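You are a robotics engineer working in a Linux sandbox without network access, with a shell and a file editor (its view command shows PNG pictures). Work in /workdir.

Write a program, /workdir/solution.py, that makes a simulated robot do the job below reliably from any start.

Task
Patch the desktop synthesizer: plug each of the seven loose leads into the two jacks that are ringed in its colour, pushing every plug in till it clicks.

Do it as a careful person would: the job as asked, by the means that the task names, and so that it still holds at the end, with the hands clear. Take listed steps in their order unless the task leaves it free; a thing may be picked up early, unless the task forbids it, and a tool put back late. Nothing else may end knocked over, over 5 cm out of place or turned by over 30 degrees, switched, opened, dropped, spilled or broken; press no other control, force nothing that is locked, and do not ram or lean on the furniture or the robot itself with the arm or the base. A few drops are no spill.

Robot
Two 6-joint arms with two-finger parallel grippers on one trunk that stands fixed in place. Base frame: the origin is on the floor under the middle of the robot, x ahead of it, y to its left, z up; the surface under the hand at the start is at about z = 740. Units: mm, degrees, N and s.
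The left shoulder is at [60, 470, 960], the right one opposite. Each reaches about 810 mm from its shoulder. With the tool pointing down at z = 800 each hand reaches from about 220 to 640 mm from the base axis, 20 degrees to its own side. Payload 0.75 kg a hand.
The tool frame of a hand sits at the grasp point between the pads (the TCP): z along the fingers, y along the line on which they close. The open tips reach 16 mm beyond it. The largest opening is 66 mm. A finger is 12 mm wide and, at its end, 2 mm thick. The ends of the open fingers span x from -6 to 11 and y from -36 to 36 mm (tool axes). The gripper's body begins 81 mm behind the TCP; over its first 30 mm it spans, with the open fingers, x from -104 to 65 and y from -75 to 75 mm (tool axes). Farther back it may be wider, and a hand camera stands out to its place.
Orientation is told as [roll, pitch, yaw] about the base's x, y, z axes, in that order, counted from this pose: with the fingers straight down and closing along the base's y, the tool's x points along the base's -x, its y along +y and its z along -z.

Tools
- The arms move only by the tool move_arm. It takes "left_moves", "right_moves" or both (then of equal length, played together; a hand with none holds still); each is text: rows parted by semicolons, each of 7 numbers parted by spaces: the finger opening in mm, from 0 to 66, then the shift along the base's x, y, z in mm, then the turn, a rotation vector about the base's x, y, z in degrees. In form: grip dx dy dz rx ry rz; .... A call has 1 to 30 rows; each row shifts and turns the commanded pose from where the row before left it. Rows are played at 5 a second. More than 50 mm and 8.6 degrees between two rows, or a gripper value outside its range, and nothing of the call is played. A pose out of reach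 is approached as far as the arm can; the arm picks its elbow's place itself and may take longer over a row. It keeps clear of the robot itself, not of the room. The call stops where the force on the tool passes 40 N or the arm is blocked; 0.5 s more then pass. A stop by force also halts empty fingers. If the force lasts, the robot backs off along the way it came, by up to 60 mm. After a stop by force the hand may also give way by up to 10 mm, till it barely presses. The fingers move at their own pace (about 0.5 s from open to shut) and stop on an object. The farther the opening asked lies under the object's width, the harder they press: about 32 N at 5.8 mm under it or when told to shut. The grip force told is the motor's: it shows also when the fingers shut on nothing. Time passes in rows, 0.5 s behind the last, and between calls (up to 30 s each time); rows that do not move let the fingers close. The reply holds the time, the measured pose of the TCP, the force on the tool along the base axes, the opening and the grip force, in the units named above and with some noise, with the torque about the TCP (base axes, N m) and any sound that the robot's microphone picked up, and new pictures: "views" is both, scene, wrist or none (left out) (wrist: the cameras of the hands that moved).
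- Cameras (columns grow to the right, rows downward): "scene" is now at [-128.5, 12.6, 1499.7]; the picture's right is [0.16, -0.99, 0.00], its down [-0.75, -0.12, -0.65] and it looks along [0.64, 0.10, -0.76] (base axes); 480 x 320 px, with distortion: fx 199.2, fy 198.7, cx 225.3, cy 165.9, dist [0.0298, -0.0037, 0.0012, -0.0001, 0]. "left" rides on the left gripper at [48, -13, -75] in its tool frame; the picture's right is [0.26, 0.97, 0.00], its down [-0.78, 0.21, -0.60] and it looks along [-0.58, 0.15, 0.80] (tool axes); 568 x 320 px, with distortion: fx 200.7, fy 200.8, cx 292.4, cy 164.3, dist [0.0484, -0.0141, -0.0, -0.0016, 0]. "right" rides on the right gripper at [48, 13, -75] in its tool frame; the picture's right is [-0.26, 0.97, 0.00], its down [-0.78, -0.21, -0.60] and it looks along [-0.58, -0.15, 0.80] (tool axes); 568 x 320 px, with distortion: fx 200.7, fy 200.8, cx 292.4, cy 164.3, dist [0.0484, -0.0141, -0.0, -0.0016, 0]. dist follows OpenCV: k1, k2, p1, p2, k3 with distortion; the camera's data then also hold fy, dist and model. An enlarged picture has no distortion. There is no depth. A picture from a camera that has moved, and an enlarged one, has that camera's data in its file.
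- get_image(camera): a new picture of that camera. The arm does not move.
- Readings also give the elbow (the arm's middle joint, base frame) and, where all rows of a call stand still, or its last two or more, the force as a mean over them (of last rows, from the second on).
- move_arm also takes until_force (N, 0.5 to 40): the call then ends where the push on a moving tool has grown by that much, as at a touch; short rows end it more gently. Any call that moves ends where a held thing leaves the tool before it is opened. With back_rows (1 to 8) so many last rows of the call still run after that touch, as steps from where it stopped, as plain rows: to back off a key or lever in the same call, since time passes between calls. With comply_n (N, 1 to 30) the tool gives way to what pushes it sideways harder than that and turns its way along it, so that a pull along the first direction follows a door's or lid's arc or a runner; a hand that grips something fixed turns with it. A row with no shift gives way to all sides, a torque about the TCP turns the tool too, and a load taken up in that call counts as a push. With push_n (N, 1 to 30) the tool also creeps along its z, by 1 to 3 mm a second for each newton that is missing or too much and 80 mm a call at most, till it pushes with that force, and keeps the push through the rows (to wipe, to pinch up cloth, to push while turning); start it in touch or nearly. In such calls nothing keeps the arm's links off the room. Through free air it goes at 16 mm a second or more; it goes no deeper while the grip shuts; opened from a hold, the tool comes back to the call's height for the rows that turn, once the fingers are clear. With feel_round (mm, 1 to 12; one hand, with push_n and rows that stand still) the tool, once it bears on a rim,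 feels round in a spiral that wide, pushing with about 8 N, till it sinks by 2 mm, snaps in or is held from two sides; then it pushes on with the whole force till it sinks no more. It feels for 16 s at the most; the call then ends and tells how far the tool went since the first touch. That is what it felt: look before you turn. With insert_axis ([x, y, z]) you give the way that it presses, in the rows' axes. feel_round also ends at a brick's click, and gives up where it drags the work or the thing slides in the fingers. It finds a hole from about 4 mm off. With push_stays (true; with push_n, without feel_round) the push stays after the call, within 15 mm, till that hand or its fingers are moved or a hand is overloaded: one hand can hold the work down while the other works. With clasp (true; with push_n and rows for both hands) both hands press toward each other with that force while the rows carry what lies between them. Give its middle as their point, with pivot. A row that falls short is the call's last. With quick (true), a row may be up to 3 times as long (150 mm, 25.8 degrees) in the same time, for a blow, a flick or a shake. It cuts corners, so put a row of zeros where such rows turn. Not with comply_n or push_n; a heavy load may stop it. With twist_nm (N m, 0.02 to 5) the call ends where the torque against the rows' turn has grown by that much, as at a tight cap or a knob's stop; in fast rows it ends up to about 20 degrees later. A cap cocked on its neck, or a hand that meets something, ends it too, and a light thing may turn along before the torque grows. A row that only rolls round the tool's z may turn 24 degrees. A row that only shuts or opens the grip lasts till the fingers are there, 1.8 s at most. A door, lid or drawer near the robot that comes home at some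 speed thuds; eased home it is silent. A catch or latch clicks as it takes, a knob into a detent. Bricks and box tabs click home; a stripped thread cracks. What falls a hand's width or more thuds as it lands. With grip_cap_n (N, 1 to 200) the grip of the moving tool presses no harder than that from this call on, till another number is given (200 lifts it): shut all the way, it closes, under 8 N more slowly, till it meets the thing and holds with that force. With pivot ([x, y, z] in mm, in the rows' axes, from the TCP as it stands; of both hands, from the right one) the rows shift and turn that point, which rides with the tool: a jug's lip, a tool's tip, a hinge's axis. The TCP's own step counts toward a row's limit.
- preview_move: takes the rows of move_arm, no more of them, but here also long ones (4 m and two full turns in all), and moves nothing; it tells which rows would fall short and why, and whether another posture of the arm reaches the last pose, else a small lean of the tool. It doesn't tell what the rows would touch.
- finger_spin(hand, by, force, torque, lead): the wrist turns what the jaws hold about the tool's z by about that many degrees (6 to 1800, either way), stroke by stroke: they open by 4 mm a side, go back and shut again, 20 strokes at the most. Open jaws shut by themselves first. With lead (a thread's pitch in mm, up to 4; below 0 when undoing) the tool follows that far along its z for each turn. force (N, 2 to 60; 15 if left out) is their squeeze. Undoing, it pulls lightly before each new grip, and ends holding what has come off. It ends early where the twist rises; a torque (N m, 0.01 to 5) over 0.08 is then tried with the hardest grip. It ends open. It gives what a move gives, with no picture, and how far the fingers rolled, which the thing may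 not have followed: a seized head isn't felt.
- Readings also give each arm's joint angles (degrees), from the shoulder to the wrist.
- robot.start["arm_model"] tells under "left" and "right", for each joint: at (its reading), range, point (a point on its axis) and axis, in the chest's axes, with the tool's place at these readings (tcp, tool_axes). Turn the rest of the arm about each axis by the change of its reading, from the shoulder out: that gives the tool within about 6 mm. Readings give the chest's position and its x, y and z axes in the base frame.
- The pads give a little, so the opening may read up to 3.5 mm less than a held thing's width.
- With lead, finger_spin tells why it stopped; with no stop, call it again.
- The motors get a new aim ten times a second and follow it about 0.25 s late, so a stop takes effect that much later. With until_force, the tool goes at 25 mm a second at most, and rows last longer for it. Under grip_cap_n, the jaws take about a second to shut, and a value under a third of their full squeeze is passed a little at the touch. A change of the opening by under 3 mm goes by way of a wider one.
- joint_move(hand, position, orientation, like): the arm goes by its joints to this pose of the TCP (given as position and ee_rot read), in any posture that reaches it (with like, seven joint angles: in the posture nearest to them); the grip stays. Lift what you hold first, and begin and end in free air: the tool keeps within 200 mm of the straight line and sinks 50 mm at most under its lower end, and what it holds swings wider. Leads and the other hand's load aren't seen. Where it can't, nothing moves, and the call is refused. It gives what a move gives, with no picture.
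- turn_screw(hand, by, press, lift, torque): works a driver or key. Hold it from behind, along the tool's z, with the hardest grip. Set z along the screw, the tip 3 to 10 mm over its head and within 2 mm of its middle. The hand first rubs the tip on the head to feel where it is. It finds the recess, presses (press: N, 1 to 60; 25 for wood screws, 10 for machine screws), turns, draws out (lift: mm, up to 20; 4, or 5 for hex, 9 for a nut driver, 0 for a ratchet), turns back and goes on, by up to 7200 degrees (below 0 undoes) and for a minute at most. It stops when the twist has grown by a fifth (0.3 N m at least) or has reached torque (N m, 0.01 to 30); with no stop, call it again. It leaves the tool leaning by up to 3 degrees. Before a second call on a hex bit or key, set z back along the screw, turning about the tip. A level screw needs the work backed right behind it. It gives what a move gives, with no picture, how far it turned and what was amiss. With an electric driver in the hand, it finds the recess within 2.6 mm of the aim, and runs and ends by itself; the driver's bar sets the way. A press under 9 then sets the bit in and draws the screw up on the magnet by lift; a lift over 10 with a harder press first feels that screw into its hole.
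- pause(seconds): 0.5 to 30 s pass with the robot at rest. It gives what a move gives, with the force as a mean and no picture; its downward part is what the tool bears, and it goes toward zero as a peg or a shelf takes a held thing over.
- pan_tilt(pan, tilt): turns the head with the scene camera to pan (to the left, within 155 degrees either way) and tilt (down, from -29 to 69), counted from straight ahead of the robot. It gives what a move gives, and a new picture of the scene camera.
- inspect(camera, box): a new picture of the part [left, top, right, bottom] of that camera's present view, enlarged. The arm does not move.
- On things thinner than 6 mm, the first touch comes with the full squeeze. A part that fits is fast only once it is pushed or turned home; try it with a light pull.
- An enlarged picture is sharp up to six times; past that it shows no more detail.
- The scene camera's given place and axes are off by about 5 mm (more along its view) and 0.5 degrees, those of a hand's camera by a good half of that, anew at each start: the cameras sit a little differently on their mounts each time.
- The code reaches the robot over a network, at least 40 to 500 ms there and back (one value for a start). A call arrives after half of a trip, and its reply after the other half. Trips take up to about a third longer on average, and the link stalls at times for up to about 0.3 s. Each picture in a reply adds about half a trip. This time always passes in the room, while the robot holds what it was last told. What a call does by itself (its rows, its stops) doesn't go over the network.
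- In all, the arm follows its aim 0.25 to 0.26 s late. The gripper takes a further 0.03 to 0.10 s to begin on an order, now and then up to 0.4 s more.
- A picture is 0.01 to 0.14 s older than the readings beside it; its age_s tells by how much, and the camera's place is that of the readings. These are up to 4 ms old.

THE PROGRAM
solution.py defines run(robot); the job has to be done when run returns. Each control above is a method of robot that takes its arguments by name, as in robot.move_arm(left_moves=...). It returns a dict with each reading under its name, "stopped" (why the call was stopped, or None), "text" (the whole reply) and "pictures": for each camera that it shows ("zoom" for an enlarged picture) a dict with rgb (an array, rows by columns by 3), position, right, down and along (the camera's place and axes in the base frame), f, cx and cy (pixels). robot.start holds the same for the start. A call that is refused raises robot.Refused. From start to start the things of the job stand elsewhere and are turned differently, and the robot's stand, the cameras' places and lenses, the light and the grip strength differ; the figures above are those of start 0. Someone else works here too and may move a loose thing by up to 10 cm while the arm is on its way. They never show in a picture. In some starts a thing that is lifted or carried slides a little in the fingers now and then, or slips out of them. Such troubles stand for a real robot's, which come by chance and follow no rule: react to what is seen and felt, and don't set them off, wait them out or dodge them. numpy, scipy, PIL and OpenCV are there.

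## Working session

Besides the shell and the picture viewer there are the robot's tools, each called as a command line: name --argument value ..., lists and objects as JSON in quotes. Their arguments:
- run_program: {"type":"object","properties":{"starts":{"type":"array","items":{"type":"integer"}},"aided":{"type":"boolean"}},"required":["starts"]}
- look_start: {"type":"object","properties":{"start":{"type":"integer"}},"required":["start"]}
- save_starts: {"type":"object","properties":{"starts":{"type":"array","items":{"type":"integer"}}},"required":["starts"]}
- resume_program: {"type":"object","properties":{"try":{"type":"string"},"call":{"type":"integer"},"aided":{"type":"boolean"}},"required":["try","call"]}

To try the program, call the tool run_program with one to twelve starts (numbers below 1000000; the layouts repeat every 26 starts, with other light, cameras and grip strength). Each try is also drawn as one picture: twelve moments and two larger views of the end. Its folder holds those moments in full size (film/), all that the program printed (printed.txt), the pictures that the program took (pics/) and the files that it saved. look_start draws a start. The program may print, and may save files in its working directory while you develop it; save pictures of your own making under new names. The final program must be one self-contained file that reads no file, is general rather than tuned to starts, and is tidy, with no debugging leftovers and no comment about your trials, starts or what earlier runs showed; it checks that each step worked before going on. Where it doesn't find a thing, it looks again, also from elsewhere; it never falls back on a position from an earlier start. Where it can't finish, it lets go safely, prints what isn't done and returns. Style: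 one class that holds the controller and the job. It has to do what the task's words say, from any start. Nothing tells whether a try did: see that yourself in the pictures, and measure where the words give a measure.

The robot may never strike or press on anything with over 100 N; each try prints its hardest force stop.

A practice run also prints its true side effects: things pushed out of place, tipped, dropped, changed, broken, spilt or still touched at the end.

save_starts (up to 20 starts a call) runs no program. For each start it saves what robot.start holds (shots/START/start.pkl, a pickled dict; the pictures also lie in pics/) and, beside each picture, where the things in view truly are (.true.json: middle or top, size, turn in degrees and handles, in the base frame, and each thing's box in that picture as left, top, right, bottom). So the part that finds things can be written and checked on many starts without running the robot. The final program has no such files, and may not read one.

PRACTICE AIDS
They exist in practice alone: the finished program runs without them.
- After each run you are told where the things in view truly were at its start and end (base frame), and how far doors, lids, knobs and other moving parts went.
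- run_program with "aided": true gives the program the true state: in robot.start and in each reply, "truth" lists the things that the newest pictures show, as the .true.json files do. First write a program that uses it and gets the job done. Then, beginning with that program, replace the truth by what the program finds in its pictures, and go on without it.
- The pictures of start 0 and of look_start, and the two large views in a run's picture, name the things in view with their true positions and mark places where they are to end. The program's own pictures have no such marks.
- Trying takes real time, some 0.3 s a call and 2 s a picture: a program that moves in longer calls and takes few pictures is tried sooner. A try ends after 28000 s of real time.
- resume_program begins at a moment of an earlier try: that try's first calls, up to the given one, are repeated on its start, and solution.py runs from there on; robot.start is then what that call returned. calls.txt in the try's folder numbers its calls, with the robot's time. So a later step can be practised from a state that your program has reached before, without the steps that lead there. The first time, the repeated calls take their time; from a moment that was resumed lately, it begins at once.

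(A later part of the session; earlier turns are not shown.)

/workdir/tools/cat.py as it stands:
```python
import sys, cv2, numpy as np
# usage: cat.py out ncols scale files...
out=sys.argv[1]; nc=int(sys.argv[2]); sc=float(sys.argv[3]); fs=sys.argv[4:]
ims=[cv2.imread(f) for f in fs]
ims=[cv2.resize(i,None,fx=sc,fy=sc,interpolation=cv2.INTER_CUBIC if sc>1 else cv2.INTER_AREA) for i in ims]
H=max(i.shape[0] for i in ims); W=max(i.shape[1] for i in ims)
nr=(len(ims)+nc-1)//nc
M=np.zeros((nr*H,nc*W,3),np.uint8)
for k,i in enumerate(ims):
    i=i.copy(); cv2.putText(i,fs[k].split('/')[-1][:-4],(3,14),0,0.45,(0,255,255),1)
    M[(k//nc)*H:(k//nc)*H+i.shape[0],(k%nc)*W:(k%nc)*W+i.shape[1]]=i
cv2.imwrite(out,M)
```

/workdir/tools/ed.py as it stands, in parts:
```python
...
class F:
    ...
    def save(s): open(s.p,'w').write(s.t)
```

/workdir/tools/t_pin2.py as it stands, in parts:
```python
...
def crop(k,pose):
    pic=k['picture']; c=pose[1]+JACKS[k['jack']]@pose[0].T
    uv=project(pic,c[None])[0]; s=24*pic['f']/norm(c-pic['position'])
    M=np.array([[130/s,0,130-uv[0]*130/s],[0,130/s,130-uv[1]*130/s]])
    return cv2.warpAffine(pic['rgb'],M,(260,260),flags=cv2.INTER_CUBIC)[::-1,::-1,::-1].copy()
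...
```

View /workdir/tmp/c046a.png

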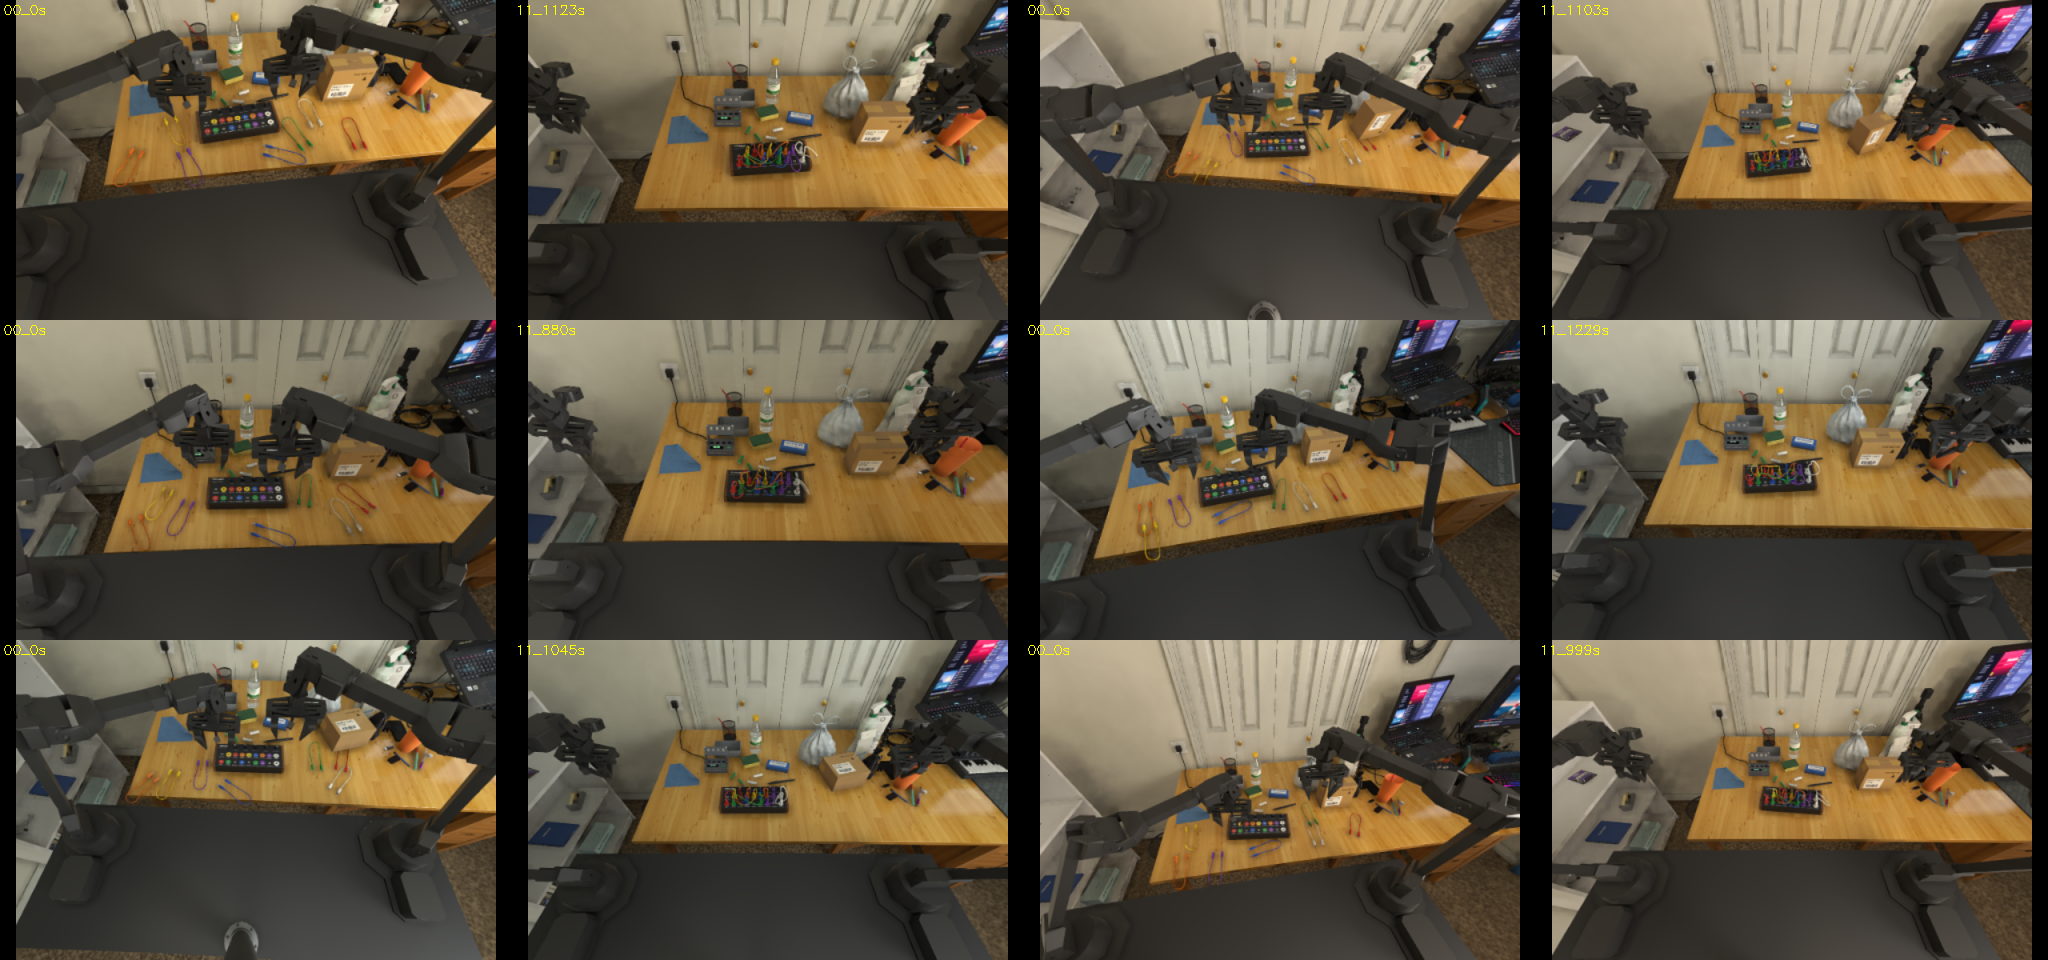

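View /workdir/tmp/c046b.png

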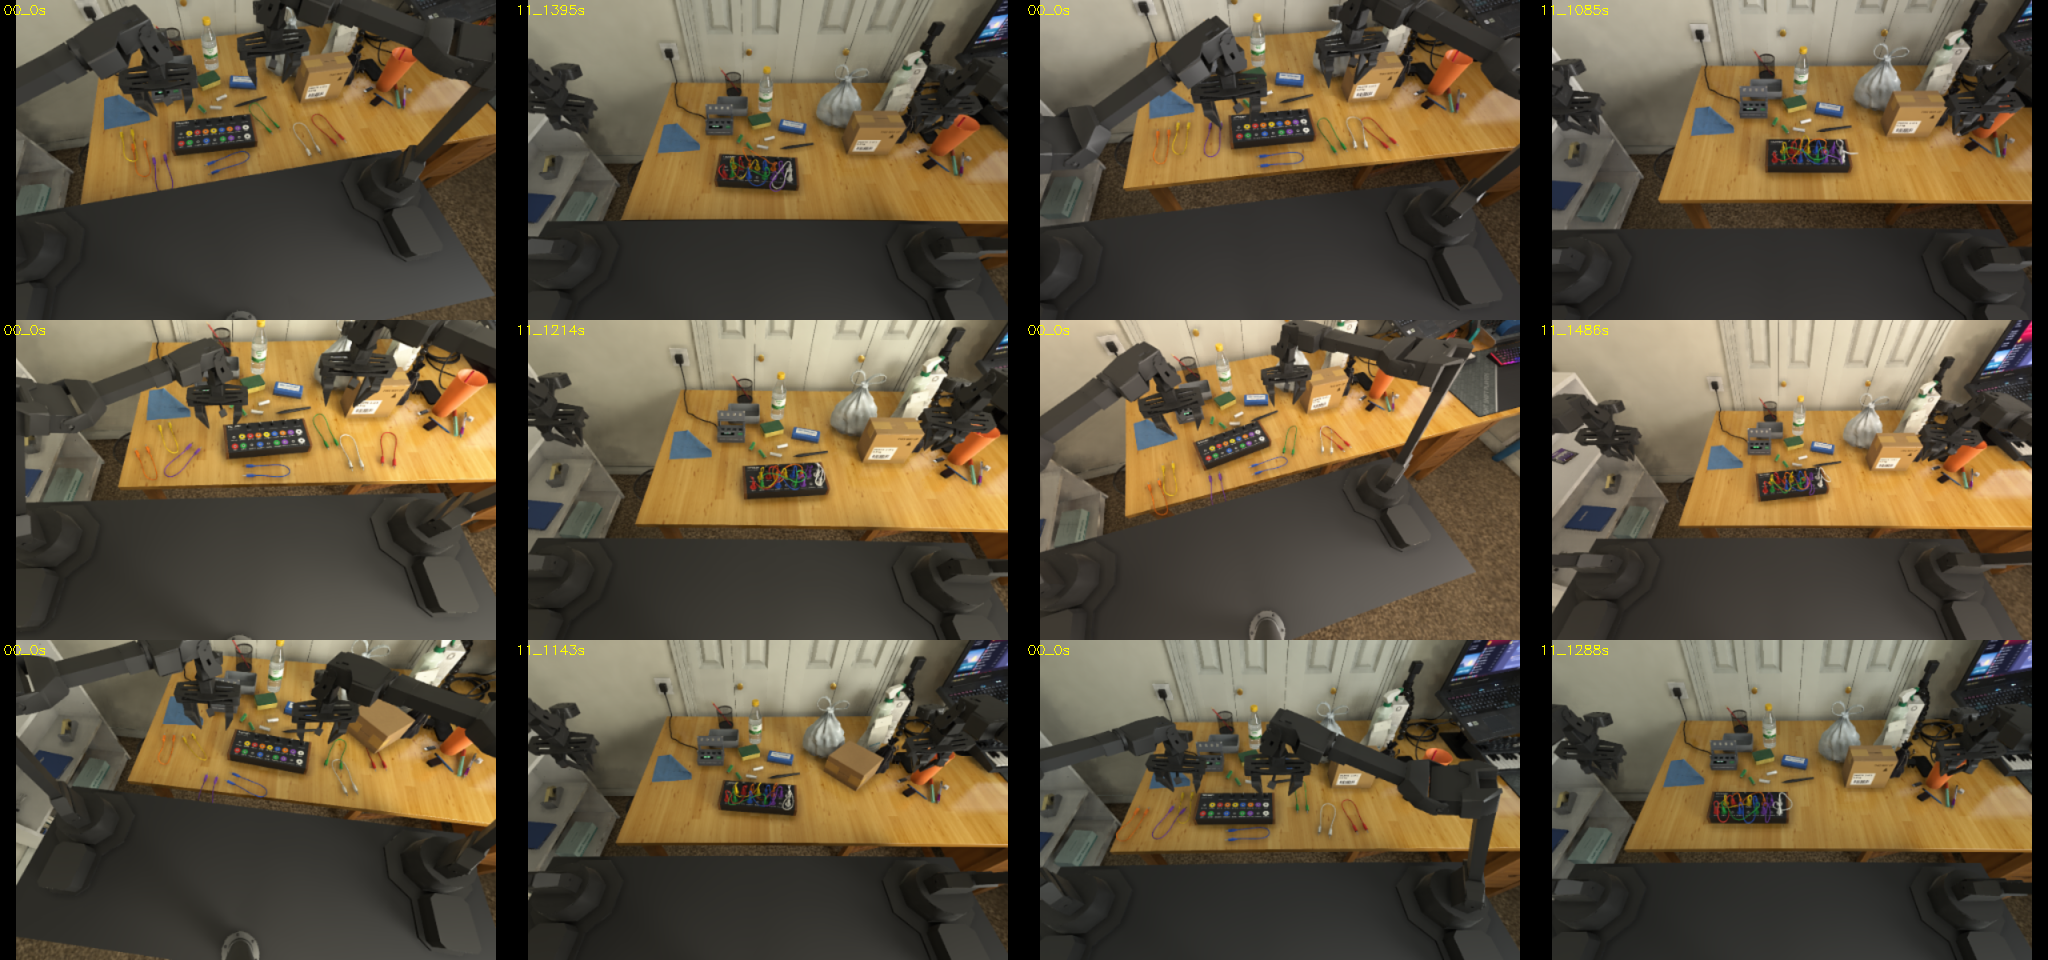

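```bash
cd /workdir && python3 tools/cat.py tmp/c217.png 2 1.5 $(ls runs/046_start217/film/00_*) $(ls runs/046_start217/film/01_*) $(ls runs/046_start217/film/06_*) $(ls runs/046_start217/film/11_*)
python3 - <<'E'
import glob, json
for s in range(207,219):
    fs=sorted(glob.glob(f'runs/046_start{s}/pics/*.png'), key=lambda f:int(f.split('/')[-1].split('_')[0]))
    print(s,[f.split('/')[-1] for f in fs[-9:]])
E
tail -25 runs/046_start207/calls.txt | cut -c1-200
```

```text
207 ['702_zoom.png', '704_zoom.png', '708_zoom.png', '720_zoom.png', '721_zoom.png', '722_zoom.png', '723_zoom.png', '724_zoom.png', '725_zoom.png']
208 ['661_zoom.png', '665_zoom.png', '668_zoom.png', '671_zoom.png', '673_zoom.png', '677_zoom.png', '681_zoom.png', '692_zoom.png', '693_zoom.png']
209 ['712_zoom.png', '715_zoom.png', '719_zoom.png', '731_zoom.png', '732_zoom.png', '733_zoom.png', '734_zoom.png', '735_zoom.png', '736_zoom.png']
210 ['877_zoom.png', '880_zoom.png', '886_zoom.png', '897_zoom.png', '898_zoom.png', '899_zoom.png', '900_zoom.png', '901_zoom.png', '902_zoom.png']
211 ['767_zoom.png', '770_zoom.png', '775_zoom.png', '786_zoom.png', '787_zoom.png', '788_zoom.png', '789_zoom.png', '790_zoom.png', '791_zoom.png']
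212 ['655_zoom.png', '659_zoom.png', '662_zoom.png', '665_zoom.png', '667_zoom.png', '670_zoom.png', '674_zoom.png', '686_zoom.png', '687_zoom.png']
213 ['1103_zoom.png', '1106_zoom.png', '1110_zoom.png', '1122_zoom.png', '1123_zoom.png', '1124_zoom.png', '1125_zoom.png', '1126_zoom.png', '1127_zoom.png']
214 ['808_zoom.png', '812_zoom.png', '816_zoom.png', '827_zoom.png', '828_zoom.png', '829_zoom.png', '830_zoom.png', '831_zoom.png', '832_zoom.png']
215 ['825_zoom.png', '828_zoom.png', '832_zoom.png', '845_zoom.png', '846_zoom.png', '847_zoom.png', '848_zoom.png', '849_zoom.png', '850_zoom.png']
216 ['893_zoom.png', '896_zoom.png', '900_zoom.png', '912_zoom.png', '913_zoom.png', '914_zoom.png', '915_zoom.png', '916_zoom.png', '917_zoom.png']
217 ['820_zoom.png', '823_zoom.png', '827_zoom.png', '839_zoom.png', '840_zoom.png', '841_zoom.png', '842_zoom.png', '843_zoom.png', '844_zoom.png']
218 ['831_zoom.png', '834_zoom.png', '838_zoom.png', '850_zoom.png', '851_zoom.png', '852_zoom.png', '853_zoom.png', '854_zoom.png', '855_zoom.png']
644 1088.8 s move_arm
645 1090.3 s move_arm
646 1090.7 s inspect
647 1096.0 s move_arm
648 1096.4 s inspect
649 1098.6 s move_arm
650 1100.1 s move_arm
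651 1101.4 s move_arm
652 1101.8 s inspect
653 1104.2 s move_arm
654 1105.5 s move_arm
655 1106.8 s move_arm
656 1108.3 s move_arm
657 1109.8 s move_arm
658 1111.3 s move_arm
659 1112.6 s move_arm
660 1114.0 s move_arm
661 1116.3 s move_arm
662 1118.9 s joint_move
663 1119.3 s inspect
664 1119.9 s inspect
665 1120.5 s inspect
666 1121.1 s inspect
667 1121.7 s inspect
668 1122.3 s inspect
```

View /workdir/tmp/c217.png

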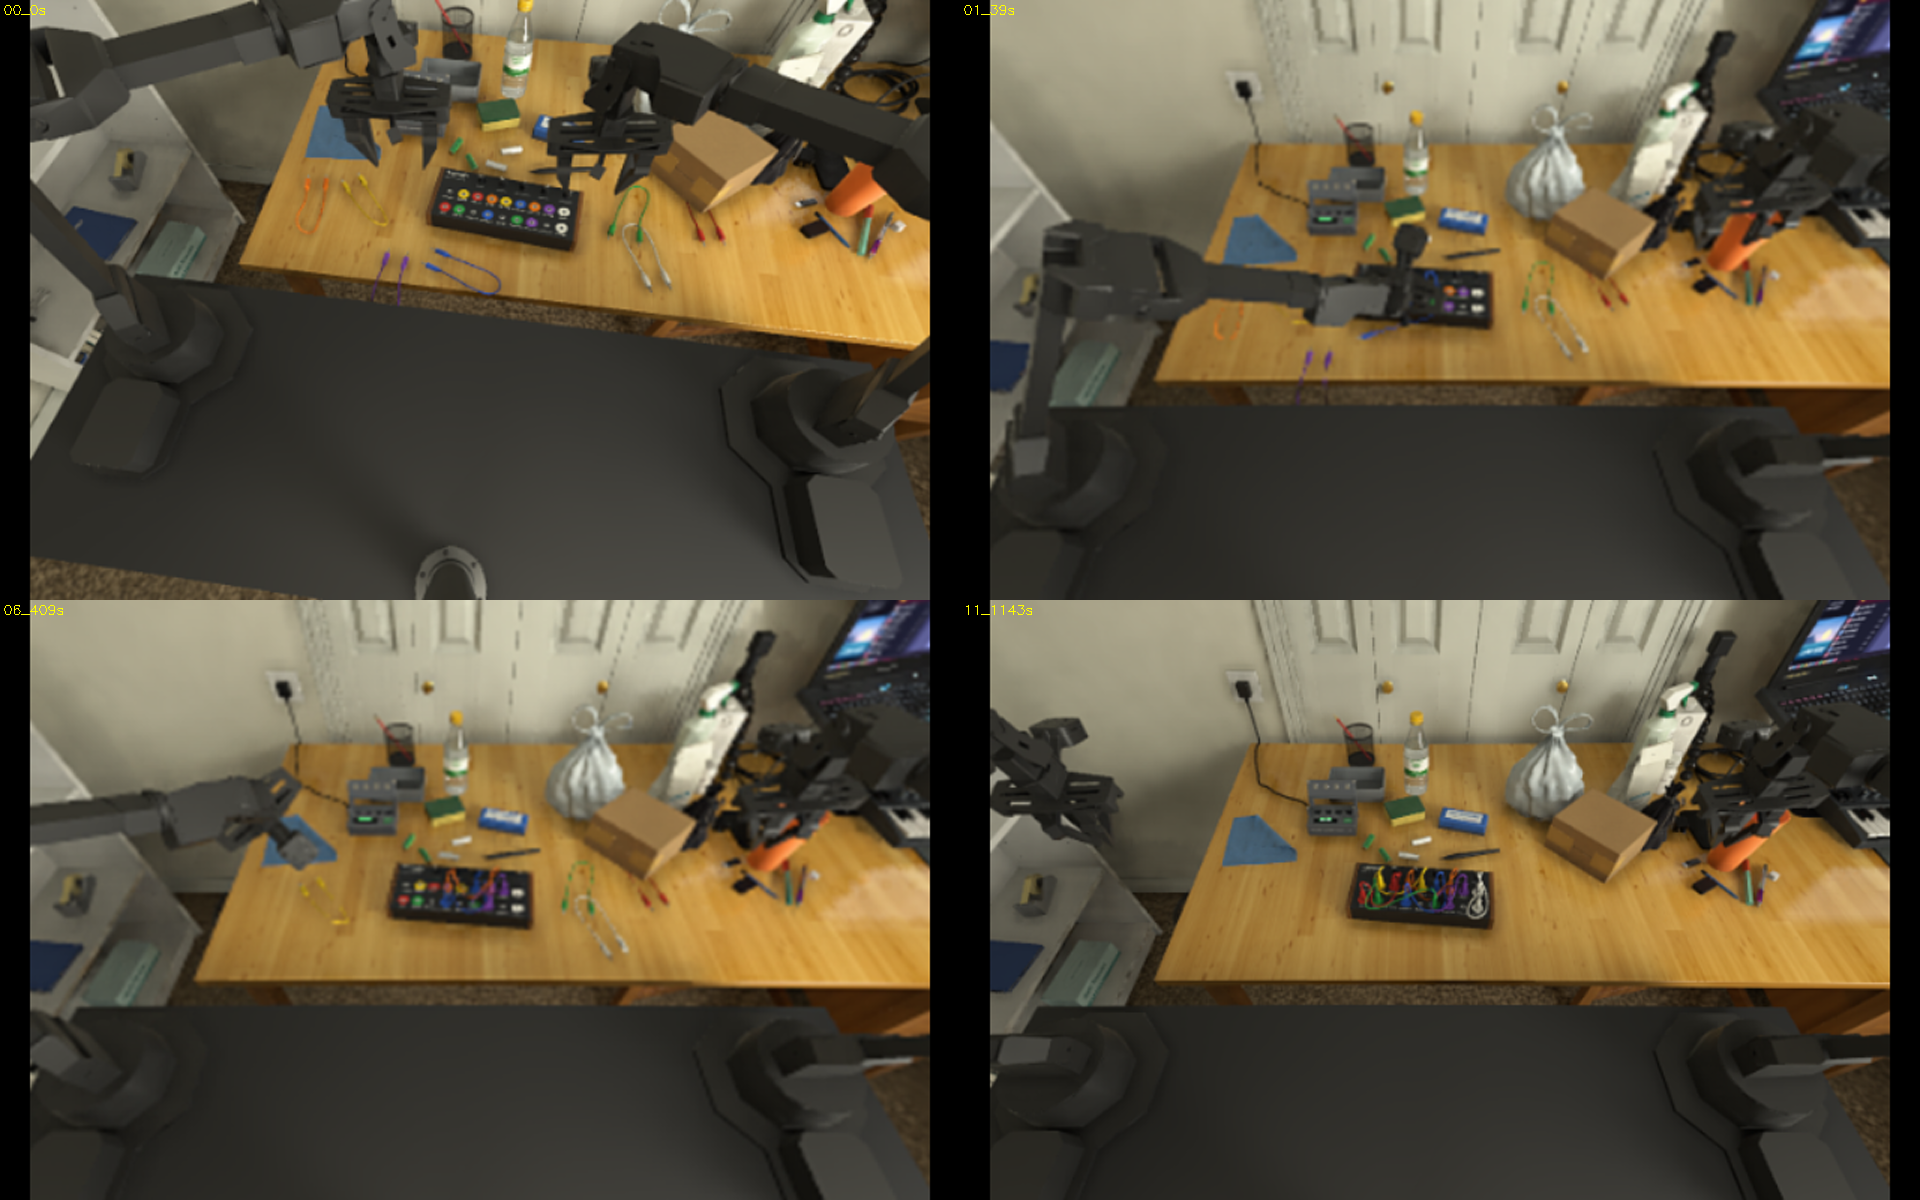

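```bash
cd /workdir && python3 - <<'E'
import glob, json
from PIL import Image, ImageDraw
def sheet(starts,out):
    rows=[]
    for s in starts:
        fs=sorted(glob.glob(f'runs/046_start{s}/pics/*.png'), key=lambda f:int(f.split('/')[-1].split('_')[0]))
        n=[int(f.split('/')[-1].split('_')[0]) for f in fs]
        k=len(fs)-1
        while n[k]-n[k-1]==1: k-=1
        last=fs[k:]
        print(s,len(last),[Image.open(f).size for f in last])
        rows.append((s,last[:2]))
    W,H=500,340
    im=Image.new('RGB',(W*4,H*3))
    for i,(s,l) in enumerate(rows):
        for j,f in enumerate(l):
            a=Image.open(f).convert('RGB'); a.thumbnail((W,H))
            x=((i%2)*2+j)*W; y=(i//2)*H
            im.paste(a,(x,y)); ImageDraw.Draw(im).text((x+4,y+4),str(s),fill=(255,255,0))
    im.save(out)
sheet(range(207,213),'tmp/z046a.png'); sheet(range(213,219),'tmp/z046b.png')
E
```

```text
207 6 [(480, 320), (480, 320), (480, 320), (480, 320), (480, 320), (480, 320)]
208 2 [(480, 320), (480, 320)]
209 6 [(480, 320), (480, 320), (480, 320), (480, 320), (480, 320), (480, 320)]
210 6 [(480, 320), (480, 320), (480, 320), (480, 320), (480, 320), (480, 320)]
211 6 [(480, 320), (480, 320), (480, 320), (480, 320), (480, 320), (480, 320)]
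212 2 [(480, 320), (480, 320)]
213 6 [(480, 320), (480, 320), (480, 320), (480, 320), (480, 320), (480, 320)]
214 6 [(480, 320), (480, 320), (480, 320), (480, 320), (480, 320), (480, 320)]
215 6 [(480, 320), (480, 320), (480, 320), (480, 320), (480, 320), (480, 320)]
216 6 [(480, 320), (480, 320), (480, 320), (480, 320), (480, 320), (480, 320)]
217 6 [(480, 320), (480, 320), (480, 320), (480, 320), (480, 320), (480, 320)]
218 6 [(480, 320), (480, 320), (480, 320), (480, 320), (480, 320), (480, 320)]
```

View /workdir/tmp/z046a.png

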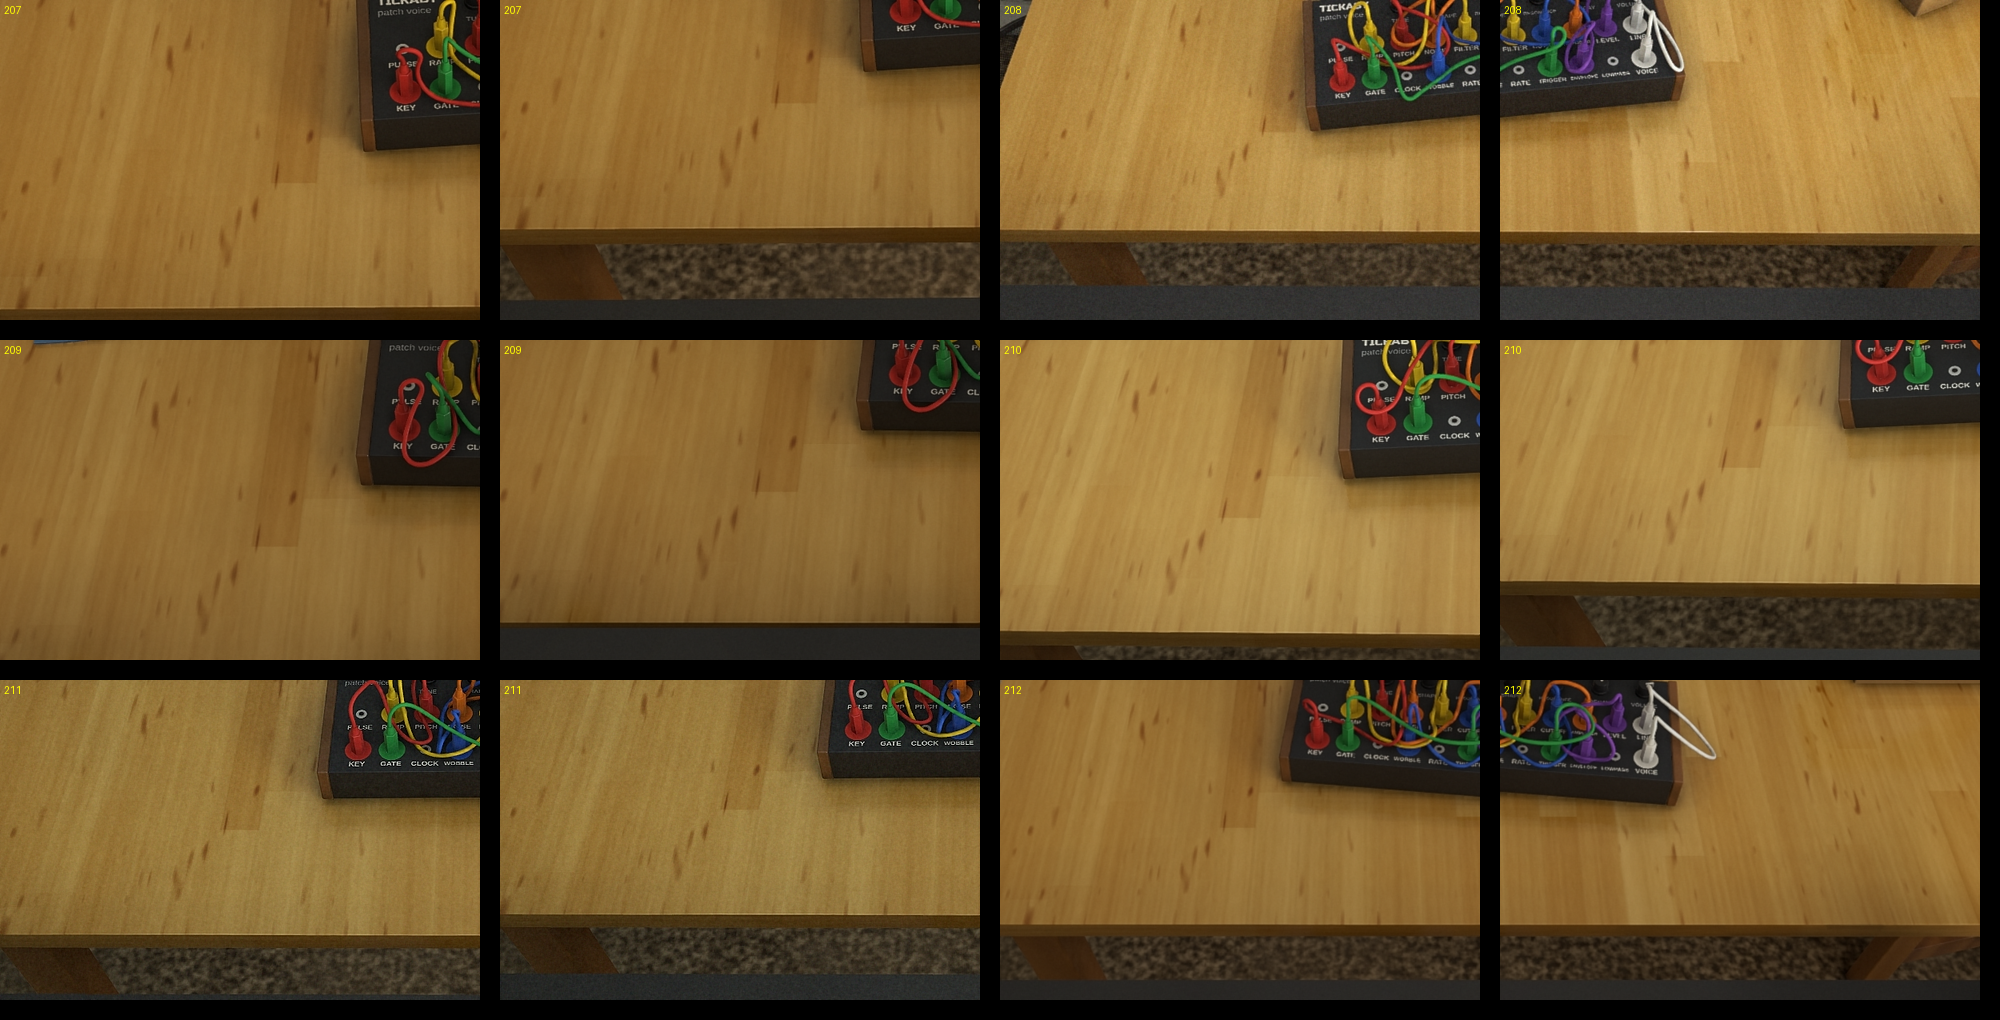

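View /workdir/tmp/z046b.png

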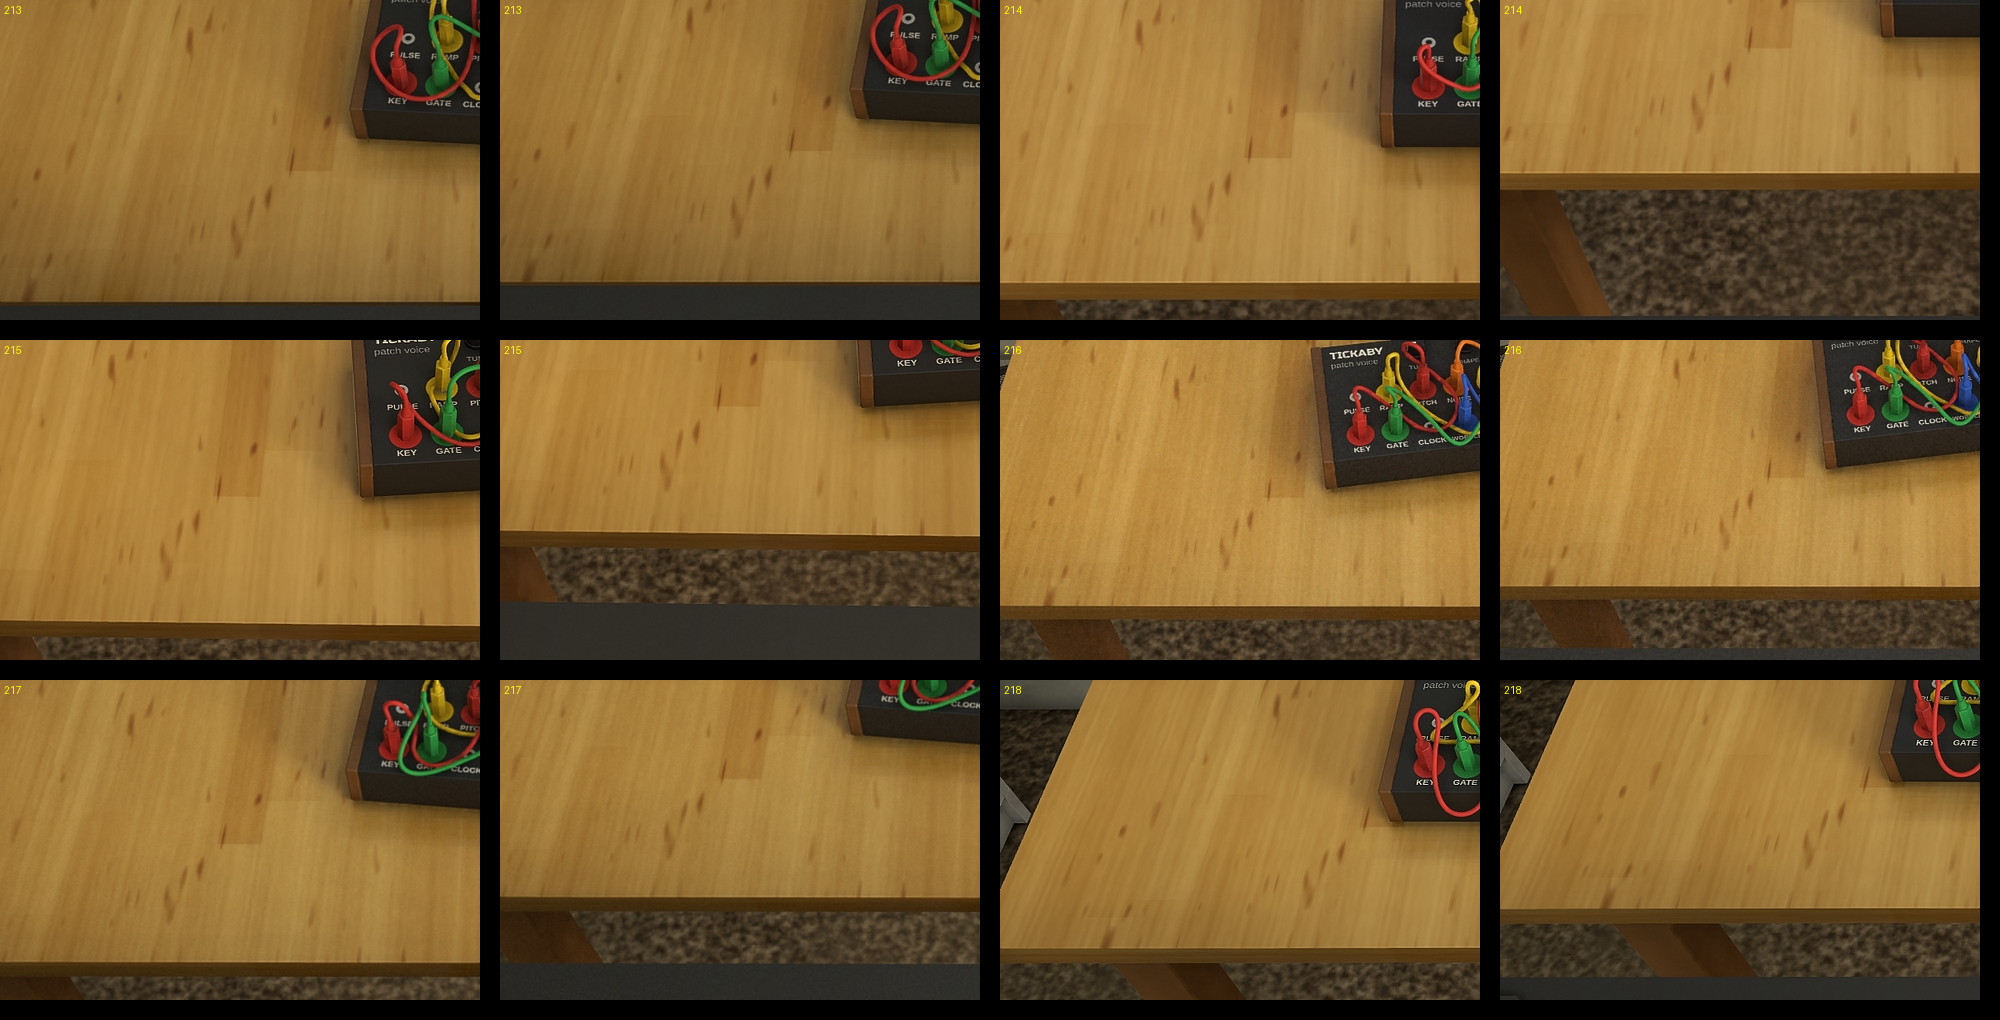

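```bash
cd /workdir && python3 - <<'E'
import glob, json, numpy as np
from PIL import Image, ImageDraw
W,H=660,300
im=Image.new('RGB',(W*3,H*4))
for i,s in enumerate(range(207,219)):
    fs=sorted(glob.glob(f'runs/046_start{s}/pics/*.png'), key=lambda f:int(f.split('/')[-1].split('_')[0]))
    n=[int(f.split('/')[-1].split('_')[0]) for f in fs]
    k=len(fs)-1
    while n[k]-n[k-1]==1: k-=1
    last=fs[k:]
    def score(f):
        a=np.asarray(Image.open(f).convert('RGB')).astype(int)[:170]
        return ((a.max(2)<70)).sum()
    f=max(last,key=score)
    a=Image.open(f).convert('RGB')
    d=np.asarray(a).astype(int)[:190].max(2)<70
    xs=np.where(d.sum(0)>25)[0]
    c=int((xs.min()+xs.max())/2)
    x0=min(max(c-190,0),100)
    a=a.crop((x0,0,x0+380,173)).resize((W,H),Image.LANCZOS)
    x=(i%3)*W; y=(i//3)*H
    im.paste(a,(x,y)); ImageDraw.Draw(im).text((x+4,y+4),str(s),fill=(255,255,0))
im.save('tmp/z046c.png')
E
grep -c "" runs/046_start2*/printed.txt; cat runs/046_start217/printed.txt
```

```text
runs/046_start207/printed.txt:1
runs/046_start208/printed.txt:1
runs/046_start209/printed.txt:1
runs/046_start210/printed.txt:3
runs/046_start211/printed.txt:2
runs/046_start212/printed.txt:3
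runs/046_start213/printed.txt:5
runs/046_start214/printed.txt:3
runs/046_start215/printed.txt:1
runs/046_start216/printed.txt:4
runs/046_start217/printed.txt:2
runs/046_start218/printed.txt:2
white lead: stopped in row 12 (right hand): the held thing left the tool; the commanded pose is now the measured one
All seven leads are plugged in.
```

View /workdir/tmp/z046c.png

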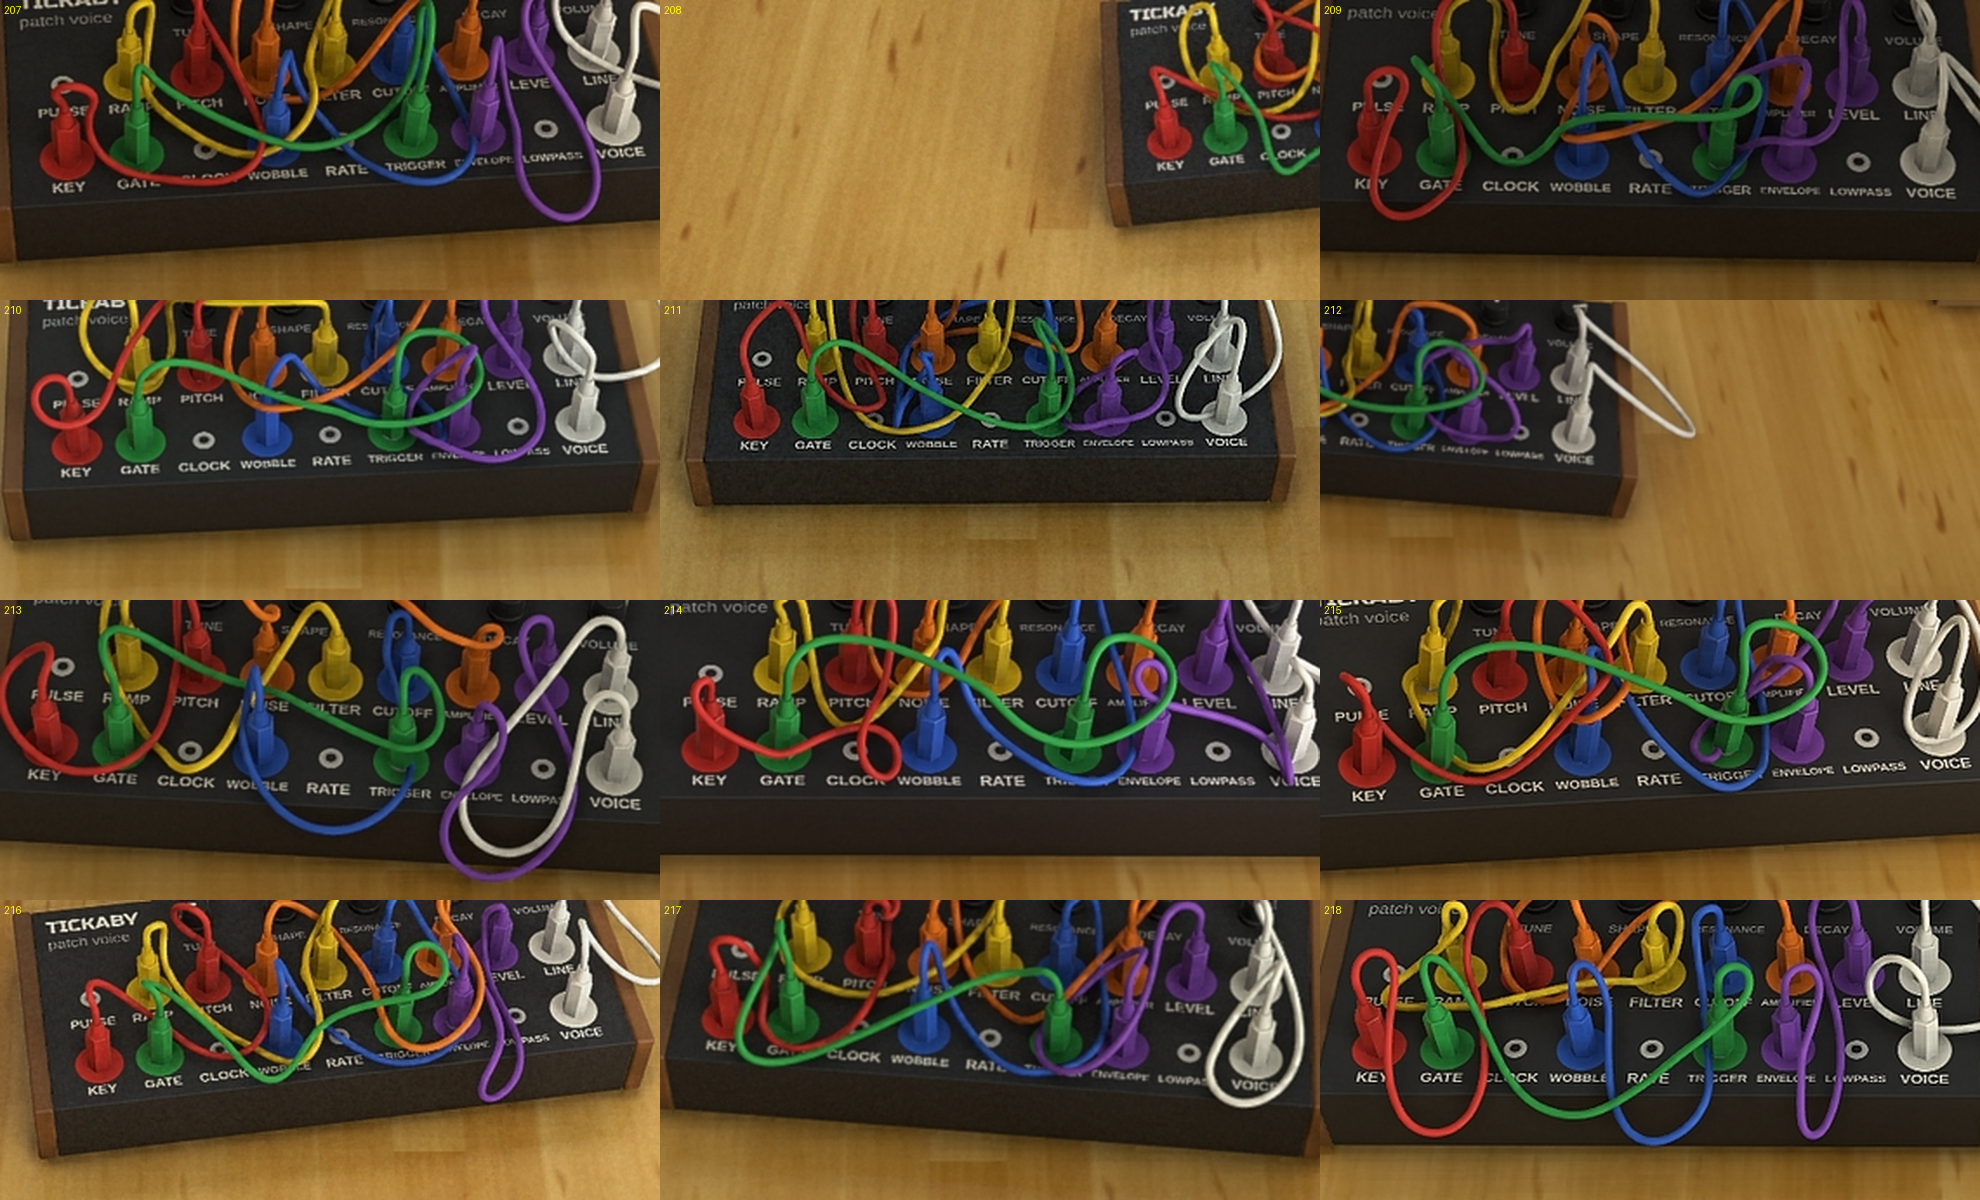

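```bash
cd /workdir && cat runs/046_start210/printed.txt runs/046_start213/printed.txt runs/046_start216/printed.txt; grep -n "    def " solution.py; sed -n 1,140p runs/046_start210/calls.txt | awk '{printf "%s:%s:%s ", $1,$2,substr($4,1,4)}'
```

```text
white lead: the hand is held back
white lead: the plug has not clicked in
All seven leads are plugged in.
blue lead: the plug does not show clearly
blue lead: the hand is held back
yellow lead: the plug is not where it was seen
yellow lead: the plug has not clicked in
All seven leads are plugged in.
orange lead: the fingers do not hold the plug
orange lead: the hand is held back
green lead: the hand is held back
All seven leads are plugged in.
393:    def at(along, across, channel=0):
454:    def moved(changes):
457:    def agreement(changes):
513:    def moved(x):
516:    def residuals(x):
593:    def score(changes):
630:        def residuals(x):
675:    def __init__(self, robot):
698:    def take(self, reply):
707:    def call(self, tool, **arguments):
710:    def joints(self, hand):
713:    def neutral(self, hand):
718:    def command(self, hand, poses, gap=None, touch=False):
736:    def follow(self, hand, path, gap=None, speed=45., ease=1.67, trim=0., touch=False, tolerance=25.):
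748:    def trim(self, hand):
753:    def line(self, hand, p, R=None, **options):
761:    def press(self, hand, p, R, force, trim):
772:    def carry(self, hand, stations, **options):
779:    def station(self, hand):
784:    def swing(self, hand, p, R):
798:    def come_over(self, hand, p, R):
802:    def park(self, hand):
805:    def grip(self, hand, gap):
811:    def withdraw(self):
828:    def enlarge(self, camera, corner, size):
832:    def zoom(self, hand, points):
843:    def mount(self, hand):
847:    def sight_fingers(self, hand, picture):
856:    def placed(self, hand, picture):
859:    def fingers(self, hand, sections):
865:    def colours(self, hand):
868:    def survey(self, low, high, z=TABLE):
877:    def jack(self, index, panel=None):
881:    def front_zone(self):
884:    def read_panel(self):
900:    def track_panel(self):
914:    def extent(self, side):
919:    def read_ground(self, pictures, name):
934:    def jacks_of(self, name):
937:    def open_jacks(self, name):
940:    def plausible(self, name, middle, eye):
947:    def loose_plugs(self, pictures, zone, name, palette=None):
954:    def scan(self, name):
966:    def find_lead(self, name, doubt):
980:    def newly_shown(self, name, pictures, P):
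985:    def spot_mate(self, name, point):
992:    def overhangs(self, name, ends):
1000:    def spot_plug(self, hand, name, plug, grasp, reach):
1029:    def spot_held(self, hand, name, picture):
1047:    def spot_panel(self, hand, jack, panel, spread):
1059:    def obstacles(self, seated, reach=0.):
1069:    def costs(self, hand, p, R, gap, boxes):
1077:    def grasp_costs(self, hand, plug, grasps, boxes):
1081:    def pick_costs(self, hand, plug):
1089:    def jack_costs(self, hand, held, jack):
1099:    def clutter(self, points, blur, own=False):
1103:    def ground_at(self, points, layer, blur):
1107:    def leeway(self, plug):
1115:    def places(self):
1124:    def tether_costs(self, plug, places, mate, length):
1130:    def trail_costs(self, plug, jack):
1141:    def hang_costs(self, hand, start, places, jack):
1148:    def detour(self, hand, plug, picking, places, hang, seating, passing):
1164:    def plans(self, name, plugs):
1200:    def restarts(self, name):
1213:    def pick(self, hand, name, plug, grasp):
1225:    def backed(self, hand, plug, grasp, distance):
1230:    def seize(self, hand, plug, grasp, gap):
1240:    def gauge_hold(self, hand, name):
1250:    def check_hold(self, hand):
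1255:    def lay_out(self, hand, name, spot, place, wrist):
1272:    def move_over(self, hand, place, wrist):
1278:    def set_down(self, hand, name, place, grasp, hang=False):
1295:    def shift_grip(self, hand, name, place, grasp):
1307:    def tip(self, hand):
1312:    def face_jack(self, hand, jack):
1321:    def sight_jack(self, hand, jack, spread):
1329:    def depth(self, hand):
1332:    def hover(self, axes, offset):
1336:    def look_down(self, hand, name, jack):
1343:    def push(self, hand, trim):
1348:        def bear(force, angle):
1364:    def spanned(self, jack):
1369:    def sweep(self, hand, name, jack, axes, glide, trail):
1381:    def seat(self, hand, name, jack, axes, glide):
1410:    def plug_in(self, hand, name, jack):
1430:    def unplug(self, hand, jack):
1432:        def around(distance):
1454:    def advance(self, name):
1478:    def recover(self, name):
1492:    def order(self):
1499:        def rank(name):
1507:    def connect(self, name):
1520:    def prepare(self):
1530:    def run(self):
1:1.8:join 2:3.8:join 3:5.2:pan_ 4:5.6:insp 5:6.0:insp 6:6.4:insp 7:6.8:insp 8:7.1:insp 9:7.5:insp 10:8.0:insp 11:8.3:insp 12:8.7:insp 13:9.0:insp 14:9.4:insp 15:9.8:insp 16:10.1:insp 17:10.5:insp 18:13.5:insp 19:13.8:insp 20:14.2:insp 21:14.6:insp 22:14.9:insp 23:15.3:insp 24:16.3:insp 25:25.0:join 26:26.8:move 27:27.9:move 28:28.2:insp 29:30.2:move 30:31.3:move 31:31.6:insp 32:33.9:move 33:35.2:move 34:35.5:insp 35:41.6:move 36:41.8:insp 37:43.6:move 38:45.0:move 39:46.1:move 40:46.4:insp 41:48.3:move 42:49.5:move 43:50.6:move 44:52.0:move 45:53.4:move 46:54.7:move 47:56.0:move 48:57.2:move 49:58.4:move 50:60.5:move 51:63.4:join 52:63.7:insp 53:64.1:insp 54:64.4:insp 55:64.8:insp 56:65.2:insp 57:65.6:insp 58:71.3:join 59:73.1:move 60:74.3:move 61:74.5:insp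 62:76.5:move 63:77.6:move 64:77.9:insp 65:80.0:move 66:81.3:move 67:81.6:insp 68:87.0:move 69:87.3:insp 70:89.0:move 71:90.3:move 72:91.5:move 73:91.7:insp 74:93.7:move 75:94.9:move 76:96.0:move 77:97.4:move 78:98.7:move 79:100.0:move 80:101.2:move 81:102.3:move 82:104.3:move 83:106.8:join 84:107.0:insp 85:107.3:insp 86:107.7:insp 87:108.1:insp 88:108.5:insp 89:108.8:insp 90:109.6:insp 91:115.3:join 92:117.2:move 93:118.4:move 94:118.7:insp 95:120.4:move 96:121.6:move 97:121.8:insp 98:124.1:move 99:125.5:move 100:131.2:move 101:138.0:move 102:139.9:move 103:140.2:insp 104:143.3:move 105:147.9:move 106:149.4:move 107:150.6:move 108:151.7:move 109:151.9:insp 110:153.2:move 111:154.4:move 112:154.6:insp 113:156.4:move 114:157.6:move 115:159.0:move 116:159.2:insp 117:165.0:move 118:165.2:insp 119:167.1:move 120:168.5:move 121:169.8:move 122:170.1:insp 123:171.9:move 124:173.1:move 125:174.3:move 126:175.6:move 127:177.0:move 128:178.4:move 129:179.5:move 130:180.7:move 131:182.9:move 132:184.7:join 133:185.0:insp 134:185.3:insp 135:185.7:insp 136:186.1:insp 137:186.4:insp 138:186.8:insp 139:192.3:join 140:194.0:move 
```

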